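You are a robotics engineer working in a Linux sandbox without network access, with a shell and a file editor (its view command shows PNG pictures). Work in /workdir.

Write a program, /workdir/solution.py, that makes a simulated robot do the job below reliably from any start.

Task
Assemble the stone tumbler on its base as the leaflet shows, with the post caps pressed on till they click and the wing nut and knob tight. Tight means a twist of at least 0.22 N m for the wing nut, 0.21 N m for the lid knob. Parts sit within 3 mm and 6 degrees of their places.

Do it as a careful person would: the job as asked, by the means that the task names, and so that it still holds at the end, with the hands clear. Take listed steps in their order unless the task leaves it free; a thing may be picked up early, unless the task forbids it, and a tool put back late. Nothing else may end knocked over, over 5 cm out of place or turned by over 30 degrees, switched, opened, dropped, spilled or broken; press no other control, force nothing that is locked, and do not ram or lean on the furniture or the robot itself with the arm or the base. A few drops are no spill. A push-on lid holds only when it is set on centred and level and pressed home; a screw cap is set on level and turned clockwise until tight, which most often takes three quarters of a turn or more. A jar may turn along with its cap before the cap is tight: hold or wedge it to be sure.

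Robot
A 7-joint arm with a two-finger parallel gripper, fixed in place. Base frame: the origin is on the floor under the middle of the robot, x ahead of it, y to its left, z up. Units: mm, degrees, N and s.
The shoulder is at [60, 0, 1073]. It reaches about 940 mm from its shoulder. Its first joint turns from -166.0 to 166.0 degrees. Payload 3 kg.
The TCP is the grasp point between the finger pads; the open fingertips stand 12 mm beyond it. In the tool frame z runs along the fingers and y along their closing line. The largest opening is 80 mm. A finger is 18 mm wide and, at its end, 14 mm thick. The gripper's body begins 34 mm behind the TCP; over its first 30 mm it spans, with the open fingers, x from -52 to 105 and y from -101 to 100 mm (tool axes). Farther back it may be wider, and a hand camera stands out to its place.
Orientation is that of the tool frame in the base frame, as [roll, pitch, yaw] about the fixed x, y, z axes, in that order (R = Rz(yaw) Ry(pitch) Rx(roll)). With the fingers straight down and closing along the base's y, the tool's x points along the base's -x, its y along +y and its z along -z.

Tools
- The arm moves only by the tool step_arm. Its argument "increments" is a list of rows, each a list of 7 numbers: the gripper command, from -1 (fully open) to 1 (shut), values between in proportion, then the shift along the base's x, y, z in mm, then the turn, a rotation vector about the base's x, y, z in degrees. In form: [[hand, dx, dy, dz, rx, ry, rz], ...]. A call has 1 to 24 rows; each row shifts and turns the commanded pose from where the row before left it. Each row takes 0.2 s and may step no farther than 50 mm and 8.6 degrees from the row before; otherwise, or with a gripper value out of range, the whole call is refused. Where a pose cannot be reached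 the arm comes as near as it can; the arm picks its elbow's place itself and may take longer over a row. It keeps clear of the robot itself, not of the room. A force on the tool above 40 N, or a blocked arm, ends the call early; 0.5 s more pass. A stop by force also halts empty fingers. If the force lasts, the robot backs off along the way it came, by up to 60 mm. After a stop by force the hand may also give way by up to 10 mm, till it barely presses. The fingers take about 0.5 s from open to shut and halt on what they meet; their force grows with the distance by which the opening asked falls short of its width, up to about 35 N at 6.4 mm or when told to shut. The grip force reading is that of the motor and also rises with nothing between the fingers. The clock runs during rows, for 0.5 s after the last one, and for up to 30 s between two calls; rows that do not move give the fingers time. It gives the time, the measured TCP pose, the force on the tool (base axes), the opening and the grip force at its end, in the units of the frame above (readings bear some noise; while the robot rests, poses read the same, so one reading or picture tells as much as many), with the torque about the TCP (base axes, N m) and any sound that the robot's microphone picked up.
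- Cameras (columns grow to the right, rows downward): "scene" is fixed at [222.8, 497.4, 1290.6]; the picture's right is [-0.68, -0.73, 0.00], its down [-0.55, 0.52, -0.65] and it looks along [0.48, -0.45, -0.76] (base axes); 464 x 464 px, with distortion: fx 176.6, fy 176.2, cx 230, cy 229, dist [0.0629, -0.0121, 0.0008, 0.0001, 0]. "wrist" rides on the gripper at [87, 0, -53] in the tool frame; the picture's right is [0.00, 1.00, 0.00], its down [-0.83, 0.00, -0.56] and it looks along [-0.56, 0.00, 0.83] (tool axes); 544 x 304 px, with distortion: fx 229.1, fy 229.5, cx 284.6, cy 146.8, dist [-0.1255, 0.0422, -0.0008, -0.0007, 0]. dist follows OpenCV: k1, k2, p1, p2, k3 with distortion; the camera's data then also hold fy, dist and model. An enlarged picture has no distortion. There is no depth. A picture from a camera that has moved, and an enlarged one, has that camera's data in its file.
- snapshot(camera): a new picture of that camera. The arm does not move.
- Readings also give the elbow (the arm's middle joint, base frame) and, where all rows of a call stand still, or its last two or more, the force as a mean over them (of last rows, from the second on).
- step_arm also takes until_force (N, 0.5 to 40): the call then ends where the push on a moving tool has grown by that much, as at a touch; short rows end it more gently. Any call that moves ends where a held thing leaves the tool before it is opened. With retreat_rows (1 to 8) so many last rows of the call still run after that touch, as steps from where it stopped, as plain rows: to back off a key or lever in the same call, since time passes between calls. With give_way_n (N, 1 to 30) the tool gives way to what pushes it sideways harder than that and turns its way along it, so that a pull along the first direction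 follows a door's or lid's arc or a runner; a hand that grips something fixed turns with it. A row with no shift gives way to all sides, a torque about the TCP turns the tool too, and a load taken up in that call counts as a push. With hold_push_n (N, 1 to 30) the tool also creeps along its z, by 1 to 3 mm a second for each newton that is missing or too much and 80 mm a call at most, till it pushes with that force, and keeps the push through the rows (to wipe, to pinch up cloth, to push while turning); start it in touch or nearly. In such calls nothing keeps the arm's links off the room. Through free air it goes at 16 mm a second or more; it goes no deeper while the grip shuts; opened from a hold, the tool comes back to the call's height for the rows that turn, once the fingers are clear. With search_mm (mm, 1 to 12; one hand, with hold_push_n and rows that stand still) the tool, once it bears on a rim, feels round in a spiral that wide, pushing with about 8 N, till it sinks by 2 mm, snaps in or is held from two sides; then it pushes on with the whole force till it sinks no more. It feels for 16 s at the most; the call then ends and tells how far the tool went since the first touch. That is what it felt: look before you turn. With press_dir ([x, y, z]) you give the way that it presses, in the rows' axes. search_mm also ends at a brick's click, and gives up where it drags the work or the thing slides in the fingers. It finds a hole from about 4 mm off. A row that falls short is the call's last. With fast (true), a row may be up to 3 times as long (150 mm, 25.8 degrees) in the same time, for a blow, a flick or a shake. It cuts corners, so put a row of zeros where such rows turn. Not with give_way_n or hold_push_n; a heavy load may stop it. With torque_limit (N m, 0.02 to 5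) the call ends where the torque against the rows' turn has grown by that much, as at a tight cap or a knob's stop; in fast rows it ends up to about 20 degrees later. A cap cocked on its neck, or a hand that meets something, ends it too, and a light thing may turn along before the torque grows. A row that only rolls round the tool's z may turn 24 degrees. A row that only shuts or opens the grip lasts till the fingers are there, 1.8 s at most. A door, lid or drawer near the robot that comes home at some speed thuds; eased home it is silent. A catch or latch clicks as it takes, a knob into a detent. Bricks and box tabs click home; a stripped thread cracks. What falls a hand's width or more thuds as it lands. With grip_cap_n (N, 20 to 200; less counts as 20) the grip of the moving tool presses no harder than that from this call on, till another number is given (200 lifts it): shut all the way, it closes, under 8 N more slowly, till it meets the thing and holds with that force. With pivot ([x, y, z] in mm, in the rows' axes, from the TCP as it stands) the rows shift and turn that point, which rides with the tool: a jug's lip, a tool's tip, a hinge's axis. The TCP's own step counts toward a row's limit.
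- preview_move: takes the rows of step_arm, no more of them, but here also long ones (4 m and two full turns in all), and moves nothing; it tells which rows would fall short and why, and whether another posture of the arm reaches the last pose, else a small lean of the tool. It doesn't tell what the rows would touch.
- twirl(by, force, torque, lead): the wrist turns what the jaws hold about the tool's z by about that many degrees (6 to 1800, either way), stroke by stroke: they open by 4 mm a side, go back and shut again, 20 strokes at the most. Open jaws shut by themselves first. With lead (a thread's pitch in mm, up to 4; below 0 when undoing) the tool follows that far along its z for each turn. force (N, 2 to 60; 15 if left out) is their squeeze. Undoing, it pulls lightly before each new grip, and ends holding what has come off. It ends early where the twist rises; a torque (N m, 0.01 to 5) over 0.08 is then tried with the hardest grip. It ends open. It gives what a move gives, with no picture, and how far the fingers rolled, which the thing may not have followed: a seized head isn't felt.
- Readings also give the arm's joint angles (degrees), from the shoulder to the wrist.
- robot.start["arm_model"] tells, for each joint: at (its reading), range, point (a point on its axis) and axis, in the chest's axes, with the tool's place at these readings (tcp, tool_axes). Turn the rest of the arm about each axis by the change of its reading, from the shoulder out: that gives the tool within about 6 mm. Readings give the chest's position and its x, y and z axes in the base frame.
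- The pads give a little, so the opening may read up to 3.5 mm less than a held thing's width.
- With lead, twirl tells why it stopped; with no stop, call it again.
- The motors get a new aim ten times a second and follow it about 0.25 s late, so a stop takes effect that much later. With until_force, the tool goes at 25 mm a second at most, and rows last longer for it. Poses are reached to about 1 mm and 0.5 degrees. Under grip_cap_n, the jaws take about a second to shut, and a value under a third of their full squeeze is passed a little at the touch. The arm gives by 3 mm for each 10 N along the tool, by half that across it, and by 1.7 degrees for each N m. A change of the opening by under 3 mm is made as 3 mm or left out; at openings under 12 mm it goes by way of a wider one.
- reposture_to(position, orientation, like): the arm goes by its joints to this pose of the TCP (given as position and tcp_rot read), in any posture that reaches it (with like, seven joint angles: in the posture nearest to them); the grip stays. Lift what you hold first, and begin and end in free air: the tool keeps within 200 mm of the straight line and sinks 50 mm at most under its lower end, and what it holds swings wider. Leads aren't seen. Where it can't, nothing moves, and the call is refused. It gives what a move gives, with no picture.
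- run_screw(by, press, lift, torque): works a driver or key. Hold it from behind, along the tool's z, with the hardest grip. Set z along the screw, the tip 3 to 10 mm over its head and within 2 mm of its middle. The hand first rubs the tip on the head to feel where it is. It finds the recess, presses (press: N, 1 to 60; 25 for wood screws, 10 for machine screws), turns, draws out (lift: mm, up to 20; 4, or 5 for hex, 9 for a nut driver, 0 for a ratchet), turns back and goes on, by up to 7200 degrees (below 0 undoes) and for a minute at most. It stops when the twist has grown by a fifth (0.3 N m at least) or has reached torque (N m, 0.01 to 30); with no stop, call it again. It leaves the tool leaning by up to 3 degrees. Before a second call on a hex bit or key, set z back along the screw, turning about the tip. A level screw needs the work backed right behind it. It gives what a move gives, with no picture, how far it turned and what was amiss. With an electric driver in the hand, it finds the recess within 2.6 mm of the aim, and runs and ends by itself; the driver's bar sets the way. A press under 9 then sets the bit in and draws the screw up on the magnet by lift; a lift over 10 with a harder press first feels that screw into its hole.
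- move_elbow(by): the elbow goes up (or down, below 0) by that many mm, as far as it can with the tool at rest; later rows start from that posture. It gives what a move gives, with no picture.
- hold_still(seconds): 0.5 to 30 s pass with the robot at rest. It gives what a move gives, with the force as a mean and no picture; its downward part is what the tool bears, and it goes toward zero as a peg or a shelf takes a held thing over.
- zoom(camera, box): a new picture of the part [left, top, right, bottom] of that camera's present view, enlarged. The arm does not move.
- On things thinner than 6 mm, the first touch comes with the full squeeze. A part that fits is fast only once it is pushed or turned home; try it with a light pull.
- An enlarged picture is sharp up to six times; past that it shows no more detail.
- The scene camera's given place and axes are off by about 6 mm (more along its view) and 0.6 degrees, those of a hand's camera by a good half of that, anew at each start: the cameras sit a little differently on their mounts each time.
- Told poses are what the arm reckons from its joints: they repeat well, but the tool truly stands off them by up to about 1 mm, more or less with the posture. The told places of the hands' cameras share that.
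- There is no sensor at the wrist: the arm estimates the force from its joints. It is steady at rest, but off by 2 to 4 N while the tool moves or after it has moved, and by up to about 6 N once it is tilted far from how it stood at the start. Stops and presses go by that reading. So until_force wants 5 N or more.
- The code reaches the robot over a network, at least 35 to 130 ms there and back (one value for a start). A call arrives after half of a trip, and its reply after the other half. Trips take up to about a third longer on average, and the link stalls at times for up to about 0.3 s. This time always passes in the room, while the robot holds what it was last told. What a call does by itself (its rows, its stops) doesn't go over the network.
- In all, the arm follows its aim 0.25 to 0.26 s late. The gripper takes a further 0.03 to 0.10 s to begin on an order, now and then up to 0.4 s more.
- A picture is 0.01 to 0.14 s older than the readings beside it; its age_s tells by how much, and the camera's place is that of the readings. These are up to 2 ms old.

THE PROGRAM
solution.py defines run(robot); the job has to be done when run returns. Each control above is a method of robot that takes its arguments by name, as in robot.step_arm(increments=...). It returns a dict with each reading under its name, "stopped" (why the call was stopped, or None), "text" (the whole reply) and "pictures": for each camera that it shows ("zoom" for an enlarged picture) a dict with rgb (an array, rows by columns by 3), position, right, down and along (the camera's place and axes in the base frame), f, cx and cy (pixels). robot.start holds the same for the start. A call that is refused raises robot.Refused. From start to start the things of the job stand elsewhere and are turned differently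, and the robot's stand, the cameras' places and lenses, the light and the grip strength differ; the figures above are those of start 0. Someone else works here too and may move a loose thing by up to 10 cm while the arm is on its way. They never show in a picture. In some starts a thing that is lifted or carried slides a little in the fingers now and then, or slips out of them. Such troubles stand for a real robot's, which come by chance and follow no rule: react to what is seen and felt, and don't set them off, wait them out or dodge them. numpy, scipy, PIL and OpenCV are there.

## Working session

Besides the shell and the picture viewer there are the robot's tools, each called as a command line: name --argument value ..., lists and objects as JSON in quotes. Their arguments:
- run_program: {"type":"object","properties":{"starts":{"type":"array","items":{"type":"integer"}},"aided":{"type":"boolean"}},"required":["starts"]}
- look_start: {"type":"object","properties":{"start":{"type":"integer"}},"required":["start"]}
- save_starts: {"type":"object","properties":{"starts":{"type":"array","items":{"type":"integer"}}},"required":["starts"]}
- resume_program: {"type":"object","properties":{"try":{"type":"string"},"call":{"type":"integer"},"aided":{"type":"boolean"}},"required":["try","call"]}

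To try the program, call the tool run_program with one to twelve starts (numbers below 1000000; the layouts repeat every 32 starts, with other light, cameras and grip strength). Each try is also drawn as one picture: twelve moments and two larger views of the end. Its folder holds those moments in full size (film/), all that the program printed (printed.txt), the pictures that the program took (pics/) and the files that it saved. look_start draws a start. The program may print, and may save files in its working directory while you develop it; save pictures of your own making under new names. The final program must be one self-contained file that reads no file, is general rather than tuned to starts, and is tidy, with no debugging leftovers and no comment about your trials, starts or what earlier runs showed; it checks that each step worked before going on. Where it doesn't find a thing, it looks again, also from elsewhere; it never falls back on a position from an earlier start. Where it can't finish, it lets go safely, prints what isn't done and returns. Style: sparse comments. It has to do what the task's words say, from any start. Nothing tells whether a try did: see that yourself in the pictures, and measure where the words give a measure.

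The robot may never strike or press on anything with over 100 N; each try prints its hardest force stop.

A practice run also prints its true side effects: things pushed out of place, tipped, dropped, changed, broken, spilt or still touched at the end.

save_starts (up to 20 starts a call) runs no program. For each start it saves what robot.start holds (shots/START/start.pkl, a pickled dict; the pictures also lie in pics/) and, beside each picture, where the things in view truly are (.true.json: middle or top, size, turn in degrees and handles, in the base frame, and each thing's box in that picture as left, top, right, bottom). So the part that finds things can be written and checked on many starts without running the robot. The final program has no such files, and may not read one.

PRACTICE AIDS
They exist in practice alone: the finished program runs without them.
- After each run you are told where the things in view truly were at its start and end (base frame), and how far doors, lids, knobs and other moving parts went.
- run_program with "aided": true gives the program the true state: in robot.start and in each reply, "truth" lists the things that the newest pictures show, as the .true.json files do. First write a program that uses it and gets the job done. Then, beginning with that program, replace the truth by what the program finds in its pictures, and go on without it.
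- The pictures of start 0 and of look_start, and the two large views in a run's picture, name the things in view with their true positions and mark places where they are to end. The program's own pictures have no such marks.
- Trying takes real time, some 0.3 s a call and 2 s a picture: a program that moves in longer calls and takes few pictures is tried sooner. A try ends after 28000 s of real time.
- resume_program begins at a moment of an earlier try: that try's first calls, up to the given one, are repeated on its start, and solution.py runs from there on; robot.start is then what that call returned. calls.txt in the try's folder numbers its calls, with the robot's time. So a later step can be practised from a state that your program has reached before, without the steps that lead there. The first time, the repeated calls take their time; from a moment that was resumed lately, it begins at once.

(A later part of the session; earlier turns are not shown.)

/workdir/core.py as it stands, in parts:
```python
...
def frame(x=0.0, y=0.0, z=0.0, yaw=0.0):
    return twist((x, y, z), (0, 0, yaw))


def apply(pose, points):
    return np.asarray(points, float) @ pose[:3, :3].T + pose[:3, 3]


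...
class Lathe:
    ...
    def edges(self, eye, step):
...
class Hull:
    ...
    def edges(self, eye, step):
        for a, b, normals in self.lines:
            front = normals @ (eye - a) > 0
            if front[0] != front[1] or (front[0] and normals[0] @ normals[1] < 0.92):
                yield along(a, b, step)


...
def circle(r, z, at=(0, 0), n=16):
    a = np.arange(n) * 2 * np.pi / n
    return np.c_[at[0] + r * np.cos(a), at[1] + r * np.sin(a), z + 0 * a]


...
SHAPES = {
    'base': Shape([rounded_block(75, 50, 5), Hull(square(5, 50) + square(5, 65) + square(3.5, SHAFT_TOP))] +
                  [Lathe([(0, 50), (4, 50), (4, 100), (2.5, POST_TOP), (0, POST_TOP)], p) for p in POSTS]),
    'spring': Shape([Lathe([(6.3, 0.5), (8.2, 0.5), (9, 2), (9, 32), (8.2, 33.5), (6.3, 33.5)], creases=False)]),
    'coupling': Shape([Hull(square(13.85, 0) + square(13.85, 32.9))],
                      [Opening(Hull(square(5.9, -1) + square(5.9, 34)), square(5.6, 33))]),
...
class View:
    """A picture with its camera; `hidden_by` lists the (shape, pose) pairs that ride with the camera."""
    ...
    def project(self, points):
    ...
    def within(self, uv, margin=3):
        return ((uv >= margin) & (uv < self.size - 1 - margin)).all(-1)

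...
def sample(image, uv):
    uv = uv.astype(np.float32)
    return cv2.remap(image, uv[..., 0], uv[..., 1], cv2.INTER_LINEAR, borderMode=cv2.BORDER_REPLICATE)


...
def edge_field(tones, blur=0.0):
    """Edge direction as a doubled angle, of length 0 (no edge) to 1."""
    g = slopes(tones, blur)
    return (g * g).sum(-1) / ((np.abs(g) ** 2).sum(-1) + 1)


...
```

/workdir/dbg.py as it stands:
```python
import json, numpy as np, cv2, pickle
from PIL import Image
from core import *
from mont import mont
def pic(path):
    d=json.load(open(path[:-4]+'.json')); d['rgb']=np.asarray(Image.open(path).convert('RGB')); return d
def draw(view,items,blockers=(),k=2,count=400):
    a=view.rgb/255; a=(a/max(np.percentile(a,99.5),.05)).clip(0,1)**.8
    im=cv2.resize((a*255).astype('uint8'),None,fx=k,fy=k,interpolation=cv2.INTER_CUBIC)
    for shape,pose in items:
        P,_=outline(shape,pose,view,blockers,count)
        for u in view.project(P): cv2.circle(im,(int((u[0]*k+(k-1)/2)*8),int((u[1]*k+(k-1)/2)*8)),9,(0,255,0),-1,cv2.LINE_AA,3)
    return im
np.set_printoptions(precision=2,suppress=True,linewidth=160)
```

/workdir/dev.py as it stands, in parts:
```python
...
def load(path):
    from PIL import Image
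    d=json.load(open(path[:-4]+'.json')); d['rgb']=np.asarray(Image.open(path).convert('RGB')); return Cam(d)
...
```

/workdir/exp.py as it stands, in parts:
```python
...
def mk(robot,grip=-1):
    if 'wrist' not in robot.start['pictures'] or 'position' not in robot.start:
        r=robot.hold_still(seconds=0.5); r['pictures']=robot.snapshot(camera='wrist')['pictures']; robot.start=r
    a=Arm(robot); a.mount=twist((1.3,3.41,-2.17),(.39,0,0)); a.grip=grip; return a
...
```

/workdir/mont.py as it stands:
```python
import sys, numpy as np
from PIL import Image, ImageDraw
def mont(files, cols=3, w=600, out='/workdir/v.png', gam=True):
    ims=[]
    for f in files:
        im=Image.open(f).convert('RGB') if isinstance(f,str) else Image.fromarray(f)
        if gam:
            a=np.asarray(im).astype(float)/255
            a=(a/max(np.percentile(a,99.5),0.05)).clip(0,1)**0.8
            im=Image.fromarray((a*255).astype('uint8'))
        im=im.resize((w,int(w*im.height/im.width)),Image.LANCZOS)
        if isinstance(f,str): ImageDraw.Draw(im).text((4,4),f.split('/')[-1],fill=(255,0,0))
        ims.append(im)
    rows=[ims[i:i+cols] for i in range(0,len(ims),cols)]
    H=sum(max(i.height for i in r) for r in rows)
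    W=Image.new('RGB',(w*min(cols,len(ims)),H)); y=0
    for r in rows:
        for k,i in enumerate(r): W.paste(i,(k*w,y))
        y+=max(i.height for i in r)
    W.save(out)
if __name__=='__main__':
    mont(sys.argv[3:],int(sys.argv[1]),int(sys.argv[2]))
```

View /workdir/v.png

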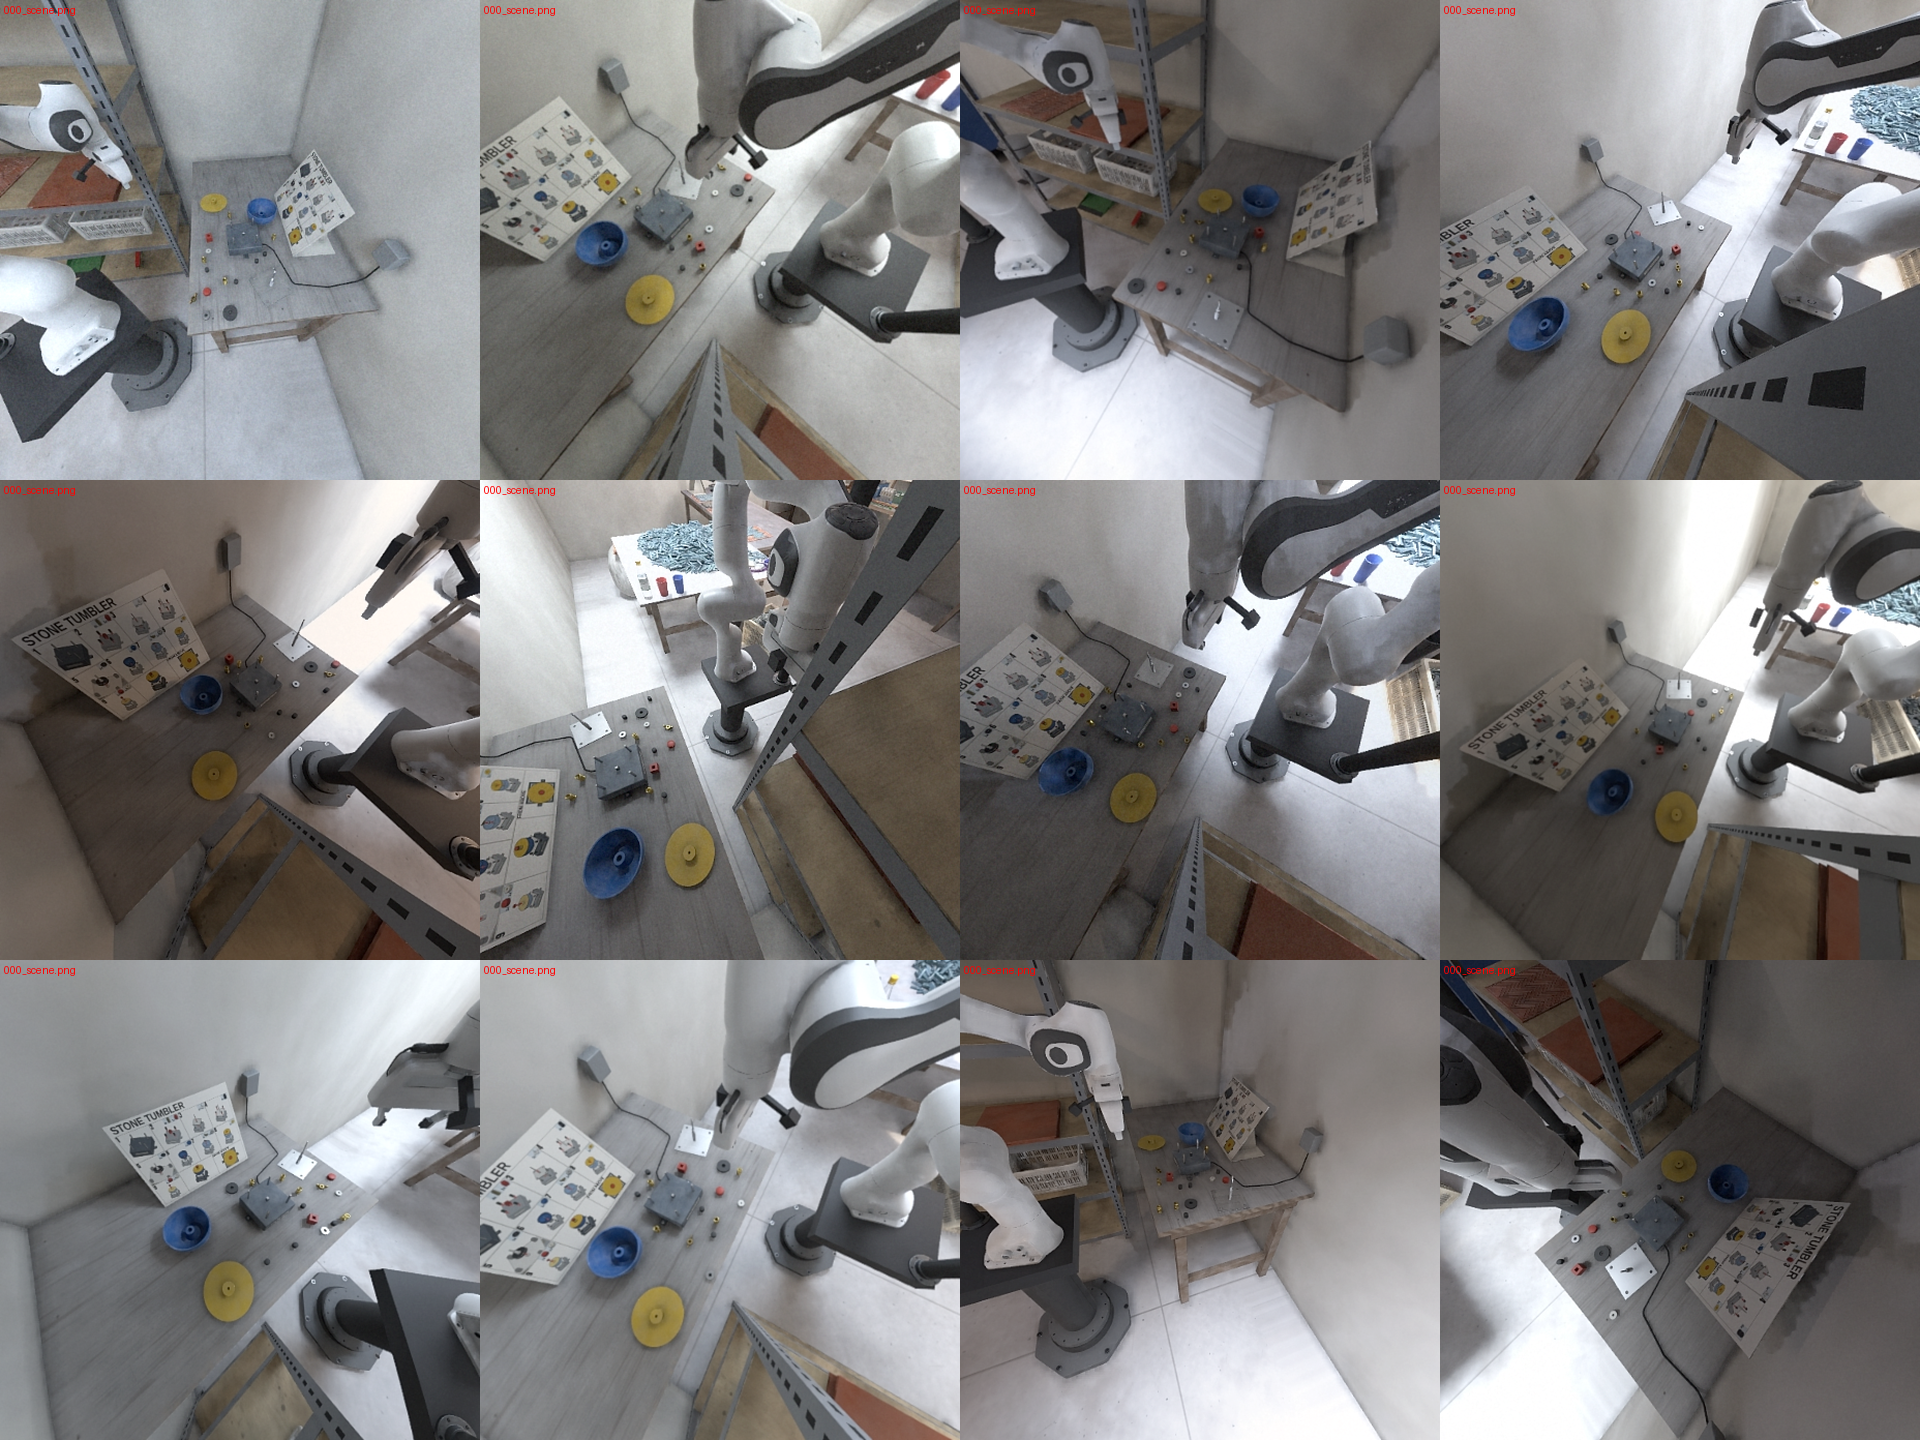

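```bash
cd /workdir; cat > t2.py <<'E'
from dbg import *
import time
def chart(origin,xs,ys,step):
    X,Y=np.meshgrid(np.arange(*xs,step),np.arange(*ys,step)); return apply(origin,np.stack([X,Y,0*X],-1))
def kernel(shape,z,yaw,step):
    P,T=shape.edges(np.array([.01,.02,1e4]),step/2); k=np.abs(P[:,2]-z)<6; P,T=P[k],T[k]
    R=frame(yaw=yaw); P=apply(R,P)[:,:2]/step; T=T@R[:3,:3].T
    n=int(np.abs(P).max())+2; K=np.zeros((2*n+1,2*n+1),complex)
    np.add.at(K,(np.round(P[:,1]).astype(int)+n,np.round(P[:,0]).astype(int)+n),-(T[:,0]+1j*T[:,1])**2/len(P)); return K
tiles=[]
for s in range(16):
    d=pickle.load(open(f'shots/{s}/start.pkl','rb')); v=View(d['pictures']['scene']); t=time.time()
    step=3.; G=chart(frame(z=730),(0,1000),(-700,900),step)
    uv=v.project(G+(0,0,47)); seen=v.within(uv); tn=sample(v.tones,uv); f=edge_field(tn,.7)*seen
    best=np.full(seen.shape,-1.); by=best.copy()
    for yaw in range(-45,45,3):
        K=kernel(SHAPES['base'],47,yaw,step)
        sc=cv2.filter2D(f.real.astype('f4'),-1,K.real.astype('f4'))+cv2.filter2D(f.imag.astype('f4'),-1,K.imag.astype('f4'))
        by[sc>best]=yaw; best=np.maximum(best,sc)
    inner=cv2.blur(tn,(33,33)); outer=(cv2.blur(tn,(91,91))*91**2-cv2.blur(tn,(65,65))*65**2)/(91**2-65**2)
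    im=(np.clip(sample(v.rgb,uv)/255*1.6,0,1)**.7*255*seen[...,None]).astype('uint8'); out=[]
    for k in range(3):
        i=np.unravel_index(best.argmax(),best.shape); out.append(f'{G[i][:2]} {by[i]:.0f} {best[i]:.2f} {inner[i]-outer[i]}')
        cv2.circle(im,(int(i[1]),int(i[0])),25,[(0,255,0),(255,0,0),(255,0,255)][k],1); cv2.circle(best,(int(i[1]),int(i[0])),30,-1,-1)
    print(s,' | '.join(out),round(time.time()-t,1)); tiles.append(im[::-1].copy())
mont(tiles,8,240,gam=False)
E
python3 t2.py
```

```text
0 [597. 230.] 0 0.59 [-0.24 -0.09 -0.09] | [849. 368.] 0 0.51 [0.06 0.06 0.22] | [ 108. -280.] -3 0.48 [ 0.05 -0.   -0.01] 1.3
1 [ 861. -157.] 42 0.38 [-0.25 -0.38 -0.44] | [ 141. -223.] 30 0.36 [-0.81 -0.01  0.  ] | [432. 566.] -42 0.32 [-0.37  0.28  0.11] 1.4
2 [600. 329.] 0 0.43 [-0.22 -0.08 -0.09] | [687. 533.] 30 0.42 [-0.6  -0.41 -0.48] | [513. -73.] 3 0.40 [ 0.   -0.03 -0.03] 1.2
3 [921.  -1.] -24 0.36 [-0.23 -0.33 -0.39] | [225. 167.] 42 0.34 [-0.32 -0.22  0.18] | [513. 761.] -3 0.34 [-0.46  0.37  0.21] 1.3
4 [600. 221.] 0 0.62 [-0.05 -0.11 -0.09] | [684. 581.] -42 0.46 [-0.64 -0.38 -0.46] | [426. 461.] 18 0.45 [-0.13  0.16  0.71] 1.1
5 [282.  20.] -3 0.50 [ 0.84 -0.04 -0.01] | [285. 131.] 3 0.46 [ 1.18 -0.05 -0.02] | [111. 167.] -3 0.45 [-0.9   0.06  0.05] 1.1
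6 [645. 317.] 0 0.63 [-0.   -0.11 -0.1 ] | [471.  74.] 0 0.45 [-0.29 -0.   -0.  ] | [687. 581.] 24 0.44 [-0.84 -0.4  -0.5 ] 1.2
7 [666. 617.] 3 0.47 [-0.49 -0.39 -0.47] | [ 72. 674.] 0 0.46 [-0.07  0.07  0.12] | [ 450. -421.] -18 0.44 [ 0.63 -0.01  0.01] 1.2
8 [600. 338.] 0 0.55 [-0.17 -0.11 -0.09] | [660. 686.] -12 0.47 [-0.8  -0.35 -0.47] | [282. 161.] 0 0.45 [0.76 0.01 0.01] 1.2
9 [  0. 323.] 0 0.54 [-1.14  0.04  0.04] | [345. 578.] -45 0.52 [-0.12 -0.09 -0.09] | [564. 461.] -33 0.45 [ 0.34 -0.03 -0.01] 1.3
10 [660. 335.] 0 0.55 [-0.12 -0.12 -0.1 ] | [738. 572.] 3 0.49 [-0.67 -0.41 -0.48] | [510. 662.] 36 0.43 [-0.14  0.16  0.74] 1.3
11 [ 249. -142.] 3 0.44 [0.47 0.04 0.03] | [228.  50.] 3 0.43 [0.18 0.11 0.2 ] | [126. 743.] 3 0.42 [-0.16  0.01  0.16] 1.3
12 [261. 572.] -45 0.63 [-0.17 -0.09 -0.1 ] | [645. 719.] 42 0.46 [-0.08 -0.01 -0.01] | [114. 848.] 3 0.44 [-0.66 -0.28 -0.45] 1.3
13 [141. 785.] 0 0.41 [ 0.02 -0.02  0.13] | [ 126. -352.] -36 0.38 [-0.68 -0.03 -0.02] | [ 498. -268.] -3 0.36 [ 0.06 -0.05 -0.06] 1.1
14 [495. 326.] 0 0.49 [-0.16 -0.12 -0.11] | [ 87. 155.] 0 0.46 [-0.62 -0.01 -0.02] | [597. 599.] 30 0.44 [-0.64 -0.41 -0.5 ] 1.1
15 [ 231. -700.] 0 0.54 [ 0.24 -0.06 -0.05] | [525. 356.] -3 0.49 [-0.32  0.16  0.69] | [795. 317.] 36 0.45 [-0.65 -0.37 -0.49] 1.1
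```

View /workdir/v.png

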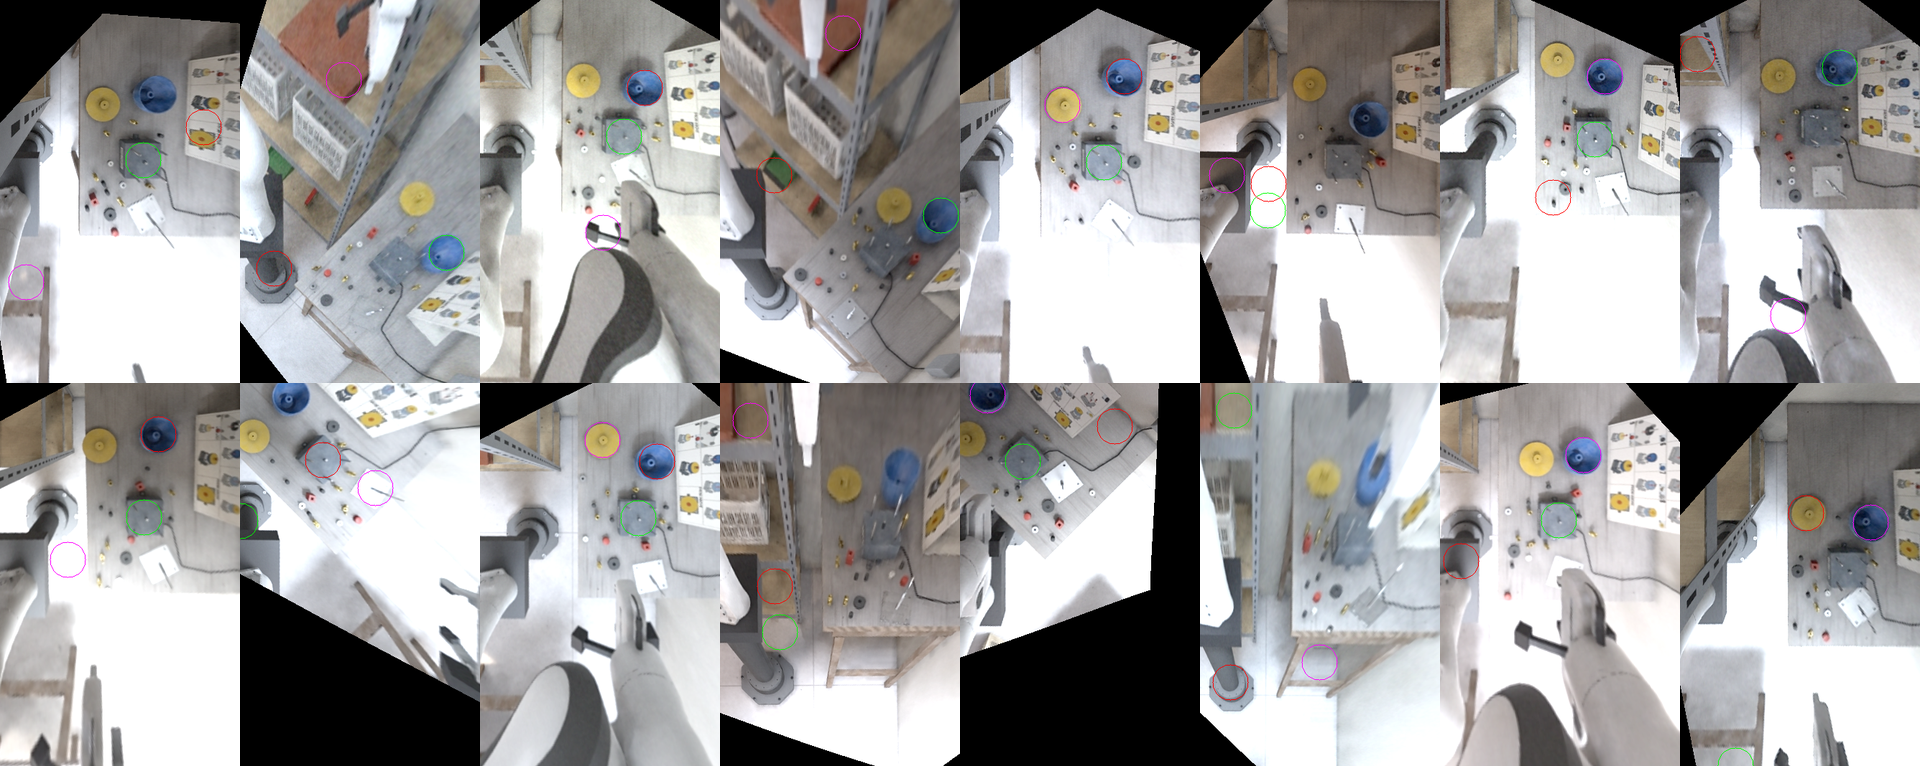

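```bash
cd /workdir; ls; cat build.sh; cat p1_geom.py
```

```text
__pycache__
build.sh
core.py
dbg.py
dev.py
exp.py
lay.py
m1.py
m2.py
m3.py
m4.py
m5.py
m6.py
meas.py
mont.py
ov.py
p1_geom.py
p2_vision.py
p3_arm.py
pics
runs
shots
solution.py
start0
t1.py
t2.py
v.png
v1.png
cd /workdir; cat p1_geom.py p2_vision.py p3_arm.py $(ls p[4-9]_*.py 2>/dev/null) > core.py
"""Assembles the stone tumbler: finds the parts by their outlines and stacks them in the leaflet's order."""
from functools import cached_property
from itertools import product

import cv2
import numpy as np
from scipy.optimize import least_squares
from scipy.spatial import ConvexHull
from scipy.spatial.transform import Rotation

TABLE = 730.0
SHOULDER = np.array([60.0, 0.0, 1073.0])


class Trouble(Exception):
    """A step did not work."""


# ---------------------------------------------------------------- poses (4 x 4; mm, degrees)

def twist(move=(0, 0, 0), turn=(0, 0, 0)):
    pose = np.eye(4)
    pose[:3, :3] = Rotation.from_rotvec(turn, degrees=True).as_matrix()
    pose[:3, 3] = move
    return pose


def untwist(pose):
    return np.r_[pose[:3, 3], Rotation.from_matrix(pose[:3, :3]).as_rotvec(degrees=True)]


def frame(x=0.0, y=0.0, z=0.0, yaw=0.0):
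    return twist((x, y, z), (0, 0, yaw))


def apply(pose, points):
    return np.asarray(points, float) @ pose[:3, :3].T + pose[:3, 3]


def inv(pose):
    return np.linalg.inv(pose)


def unit(v):
    return v / np.maximum(np.linalg.norm(v, axis=-1, keepdims=True), 1e-9)


def wrap(angle, period=360.0):
    return (angle + period / 2) % period - period / 2


def heading(v):
    return np.degrees(np.arctan2(v[1], v[0]))


def azimuth(point):
    return heading(np.asarray(point)[:2] - SHOULDER[:2])


def lean_of(pose):
    return np.degrees(np.arccos(np.clip(pose[2, 2], -1, 1)))


def apart(a, b):
    return np.linalg.norm(a[:2, 3] - b[:2, 3])


def span(reach, step):
    return np.arange(-int(reach / step), int(reach / step) + 1) * float(step)


DOWN = np.diag([-1.0, 1.0, -1.0, 1.0])


def hand_pose(point, yaw, tilt=0.0):
    """Fingers down; at yaw 0 the camera is on the -x side, and a positive tilt raises it."""
    return frame(*point, yaw) @ DOWN @ twist(turn=(0, tilt, 0))


def yaw_of(tool):
    q = Rotation.from_matrix((tool @ DOWN)[:3, :3]).as_quat()
    return wrap(2 * np.degrees(np.arctan2(q[2], q[3])))


# ---------------------------------------------------------------- shapes

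class Lathe:
    """A solid of revolution; the profile runs anticlockwise in (r, z)."""

    def __init__(self, profile, at=(0, 0), creases=True):
        self.profile = np.array(profile, float)
        self.at = np.r_[at, 0.0]
        self.run = np.roll(self.profile, -1, 0) - self.profile
        self.normal = unit(self.run[:, ::-1] * (1, -1))
        self.sharp = creases & ((self.normal * np.roll(self.normal, 1, 0)).sum(1) < 0.85)
        size = (self.profile.max(0) * 10 + 12).astype(int)
        mask = np.zeros(size[::-1], np.uint8)
        cv2.fillPoly(mask, [np.round(self.profile * 10 + (0, 5)).astype(np.int32)], 1)
        self.mask = cv2.erode(mask, np.ones((5, 5))) > 0

    def contains(self, points):
        p = points - self.at
        col = np.minimum(np.hypot(p[..., 0], p[..., 1]) * 10 + 0.5, self.mask.shape[1] - 1)
        row = np.clip(p[..., 2] * 10 + 5.5, 0, self.mask.shape[0] - 1)
        return self.mask[row.astype(int), col.astype(int)]

    def edges(self, eye, step):
        eye = eye - self.at
        rho, toward = np.hypot(eye[0], eye[1]) + 1e-6, np.arctan2(eye[1], eye[0])
        for i, ((r, z), (dr, dz), (nr, nz)) in enumerate(zip(self.profile, self.run, self.normal)):
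            if r > 0:
                a = np.linspace(0, 2 * np.pi, max(12, int(2 * np.pi * r / step)), endpoint=False)
                front = [n[0] * (rho * np.cos(a - toward) - r) + n[1] * (eye[2] - z) > 0
                         for n in self.normal[[i - 1, i]]]
                a = a[front[0] | front[1] if self.sharp[i] else front[0] ^ front[1]]
                yield (self.at + np.c_[r * np.cos(a), r * np.sin(a), z + 0 * a],
                       np.c_[-np.sin(a), np.cos(a), 0 * a])
            if nr > 0.05 and abs(r + nz / nr * (z - eye[2])) < rho:
                side = np.arccos((r + nz / nr * (z - eye[2])) / rho)
                for a in (toward - side, toward + side):
                    out = np.array([np.cos(a), np.sin(a), 0])
                    start = self.at + r * out + (0, 0, z)
                    yield along(start, start + dr * out + (0, 0, dz), step)


class Hull:
    """The convex hull of some points."""

    def __init__(self, points):
        hull = ConvexHull(points)
        self.planes = np.unique(hull.equations.round(4), axis=0)
        self.lines = []
        for f, others in enumerate(hull.neighbors):
            for k, g in enumerate(others):
                normals = hull.equations[[f, g], :3]
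                if f < g and normals[0] @ normals[1] < 0.9999:
                    self.lines.append((*hull.points[np.delete(hull.simplices[f], k)], normals))

    def contains(self, points):
        return (points @ self.planes[:, :3].T + self.planes[:, 3]).max(-1) < -0.15

    def edges(self, eye, step):
        for a, b, normals in self.lines:
            front = normals @ (eye - a) > 0
            if front[0] != front[1] or (front[0] and normals[0] @ normals[1] < 0.92):
                yield along(a, b, step)


class Opening:
    """Something cut out of a solid; only its rim is drawn."""

    def __init__(self, solid, rim):
        self.contains, self.rim = solid.contains, np.array(rim, float)

    def edges(self, eye, step):
        for a, b in zip(self.rim, np.roll(self.rim, 1, 0)):
            yield along(a, b, min(step, np.linalg.norm(b - a)))


def along(a, b, step):
    n = int(np.linalg.norm(b - a) / step + 0.5)
    return a + (np.arange(n)[:, None] + 0.5) / max(n, 1) * (b - a), np.tile(unit(b - a), (n, 1))


class Shape:
    def __init__(self, solids, openings=()):
        self.solids, self.openings = solids, openings

    def contains(self, points):
        inside = np.any([s.contains(points) for s in self.solids], 0)
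        for opening in self.openings:
            inside &= ~opening.contains(points)
        return inside

    def edges(self, eye, step):
        pieces = [e for s in (*self.solids, *self.openings) for e in s.edges(eye, step)]
        return np.vstack([p for p, _ in pieces]), np.vstack([t for _, t in pieces])


def square(half, z):
    return [(half, half, z), (-half, half, z), (-half, -half, z), (half, -half, z)]


def circle(r, z, at=(0, 0), n=16):
    a = np.arange(n) * 2 * np.pi / n
    return np.c_[at[0] + r * np.cos(a), at[1] + r * np.sin(a), z + 0 * a]


def box(xs, ys, zs):
    return Hull(list(product(xs, ys, zs)))


def ring(outer, inner, height, bevel=0.7):
    return Lathe([(inner, 0), (outer - bevel, 0), (outer, bevel), (outer, height - bevel),
                  (outer - bevel, height), (inner, height)])


def rounded_block(half, height, r):
    arc = np.radians([0, 22.5, 45, 67.5, 90])
    ball = [(np.cos(a) * np.cos(b), np.sin(a) * np.cos(b), np.sin(b)) for a in arc for b in arc]
    corner = np.array(ball) * r + (half - r, half - r, height / 2 - r)
    return Hull(np.vstack([corner * s for s in product((1, -1), repeat=3)]) + (0, 0, height / 2))


POSTS = [p[:2] for p in square(50, 0)]
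POST_TOP, SHAFT_TOP, ROD_TOP, THREAD_TOP = 103.0, 68.0, 129.0, 72.0
WING = [(8, 2), (14, 2), (22, 9), (21, 18.8), (15, 18.8), (8, 12)]
ROD = [(0, 4), (6.8, 4), (6.8, 51), (4.8, 53), (4.8, 70.5), (2.4, 72.5), (2.4, 114), (2.5, 114),
       (2.5, 127.5), (1.4, ROD_TOP), (0, ROD_TOP)]

SHAPES = {
    'base': Shape([rounded_block(75, 50, 5), Hull(square(5, 50) + square(5, 65) + square(3.5, SHAFT_TOP))] +
                  [Lathe([(0, 50), (4, 50), (4, 100), (2.5, POST_TOP), (0, POST_TOP)], p) for p in POSTS]),
    'spring': Shape([Lathe([(6.3, 0.5), (8.2, 0.5), (9, 2), (9, 32), (8.2, 33.5), (6.3, 33.5)], creases=False)]),
    'coupling': Shape([Hull(square(13.85, 0) + square(13.85, 32.9))],
                      [Opening(Hull(square(5.9, -1) + square(5.9, 34)), square(5.6, 33))]),
    'platform': Shape([Hull(square(65.9, 0) + square(65.9, 4)), Lathe(ROD)],
                      [Opening(Lathe([(0, 0), (5.3, 0), (5.3, 5), (0, 5)], p), circle(5.1, 4, p)) for p in POSTS]),
    'cap': Shape([Lathe([(0, 0), (8.9, 0), (8.9, 17), (8.2, 18.8), (6.5, 20), (0, 20)], creases=False)]),
    'cushion': Shape([ring(27, 7.65, 10)]),
    'bowl': Shape([Lathe([(7.4, 0), (40, 0), (58, 14), (69, 32), (73.6, 52), (73.6, 75), (69.7, 75), (69.7, 52),
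                          (65, 33), (55, 17), (38, 4), (27, 4), (15, 40), (7.4, 40)])]),
    'spacer': Shape([ring(14, 5.5, 10)]),
    'nut': Shape([ring(9.6, 5.25, 12)] + [Hull([(s * r, y, z) for r, z in WING for y in (-2, 2)]) for s in (1, -1)]),
    'lid': Shape([Lathe([(3.4, 0), (69, 0), (69, 6), (75, 6), (75, 10), (18, 10), (18, 28), (3.4, 28)])]),
    'washer': Shape([ring(12, 3.5, 10)]),
    'knob': Shape([Lathe([(0, 0), (15.5, 0), (15.5, 11), (15, 15.3), (14.2, 17), (12.5, 18), (0, 18)], creases=False)]),
}


def finger_shape(gap):
    solids = []
    for s in (1, -1):
        y = gap / 2
        solids.append(box((-9.5, 9.5), (s * (y - 0.5), s * (y + 15)), (-7, 12.7)))
        solids.append(Hull([(x, s * (y + dy), z) for x in (-11, 11) for dy, z in
                            ((6, -6), (16, -5), (27, -24), (27, -42), (8, -42), (9, -24))]))
    return Shape(solids)
```

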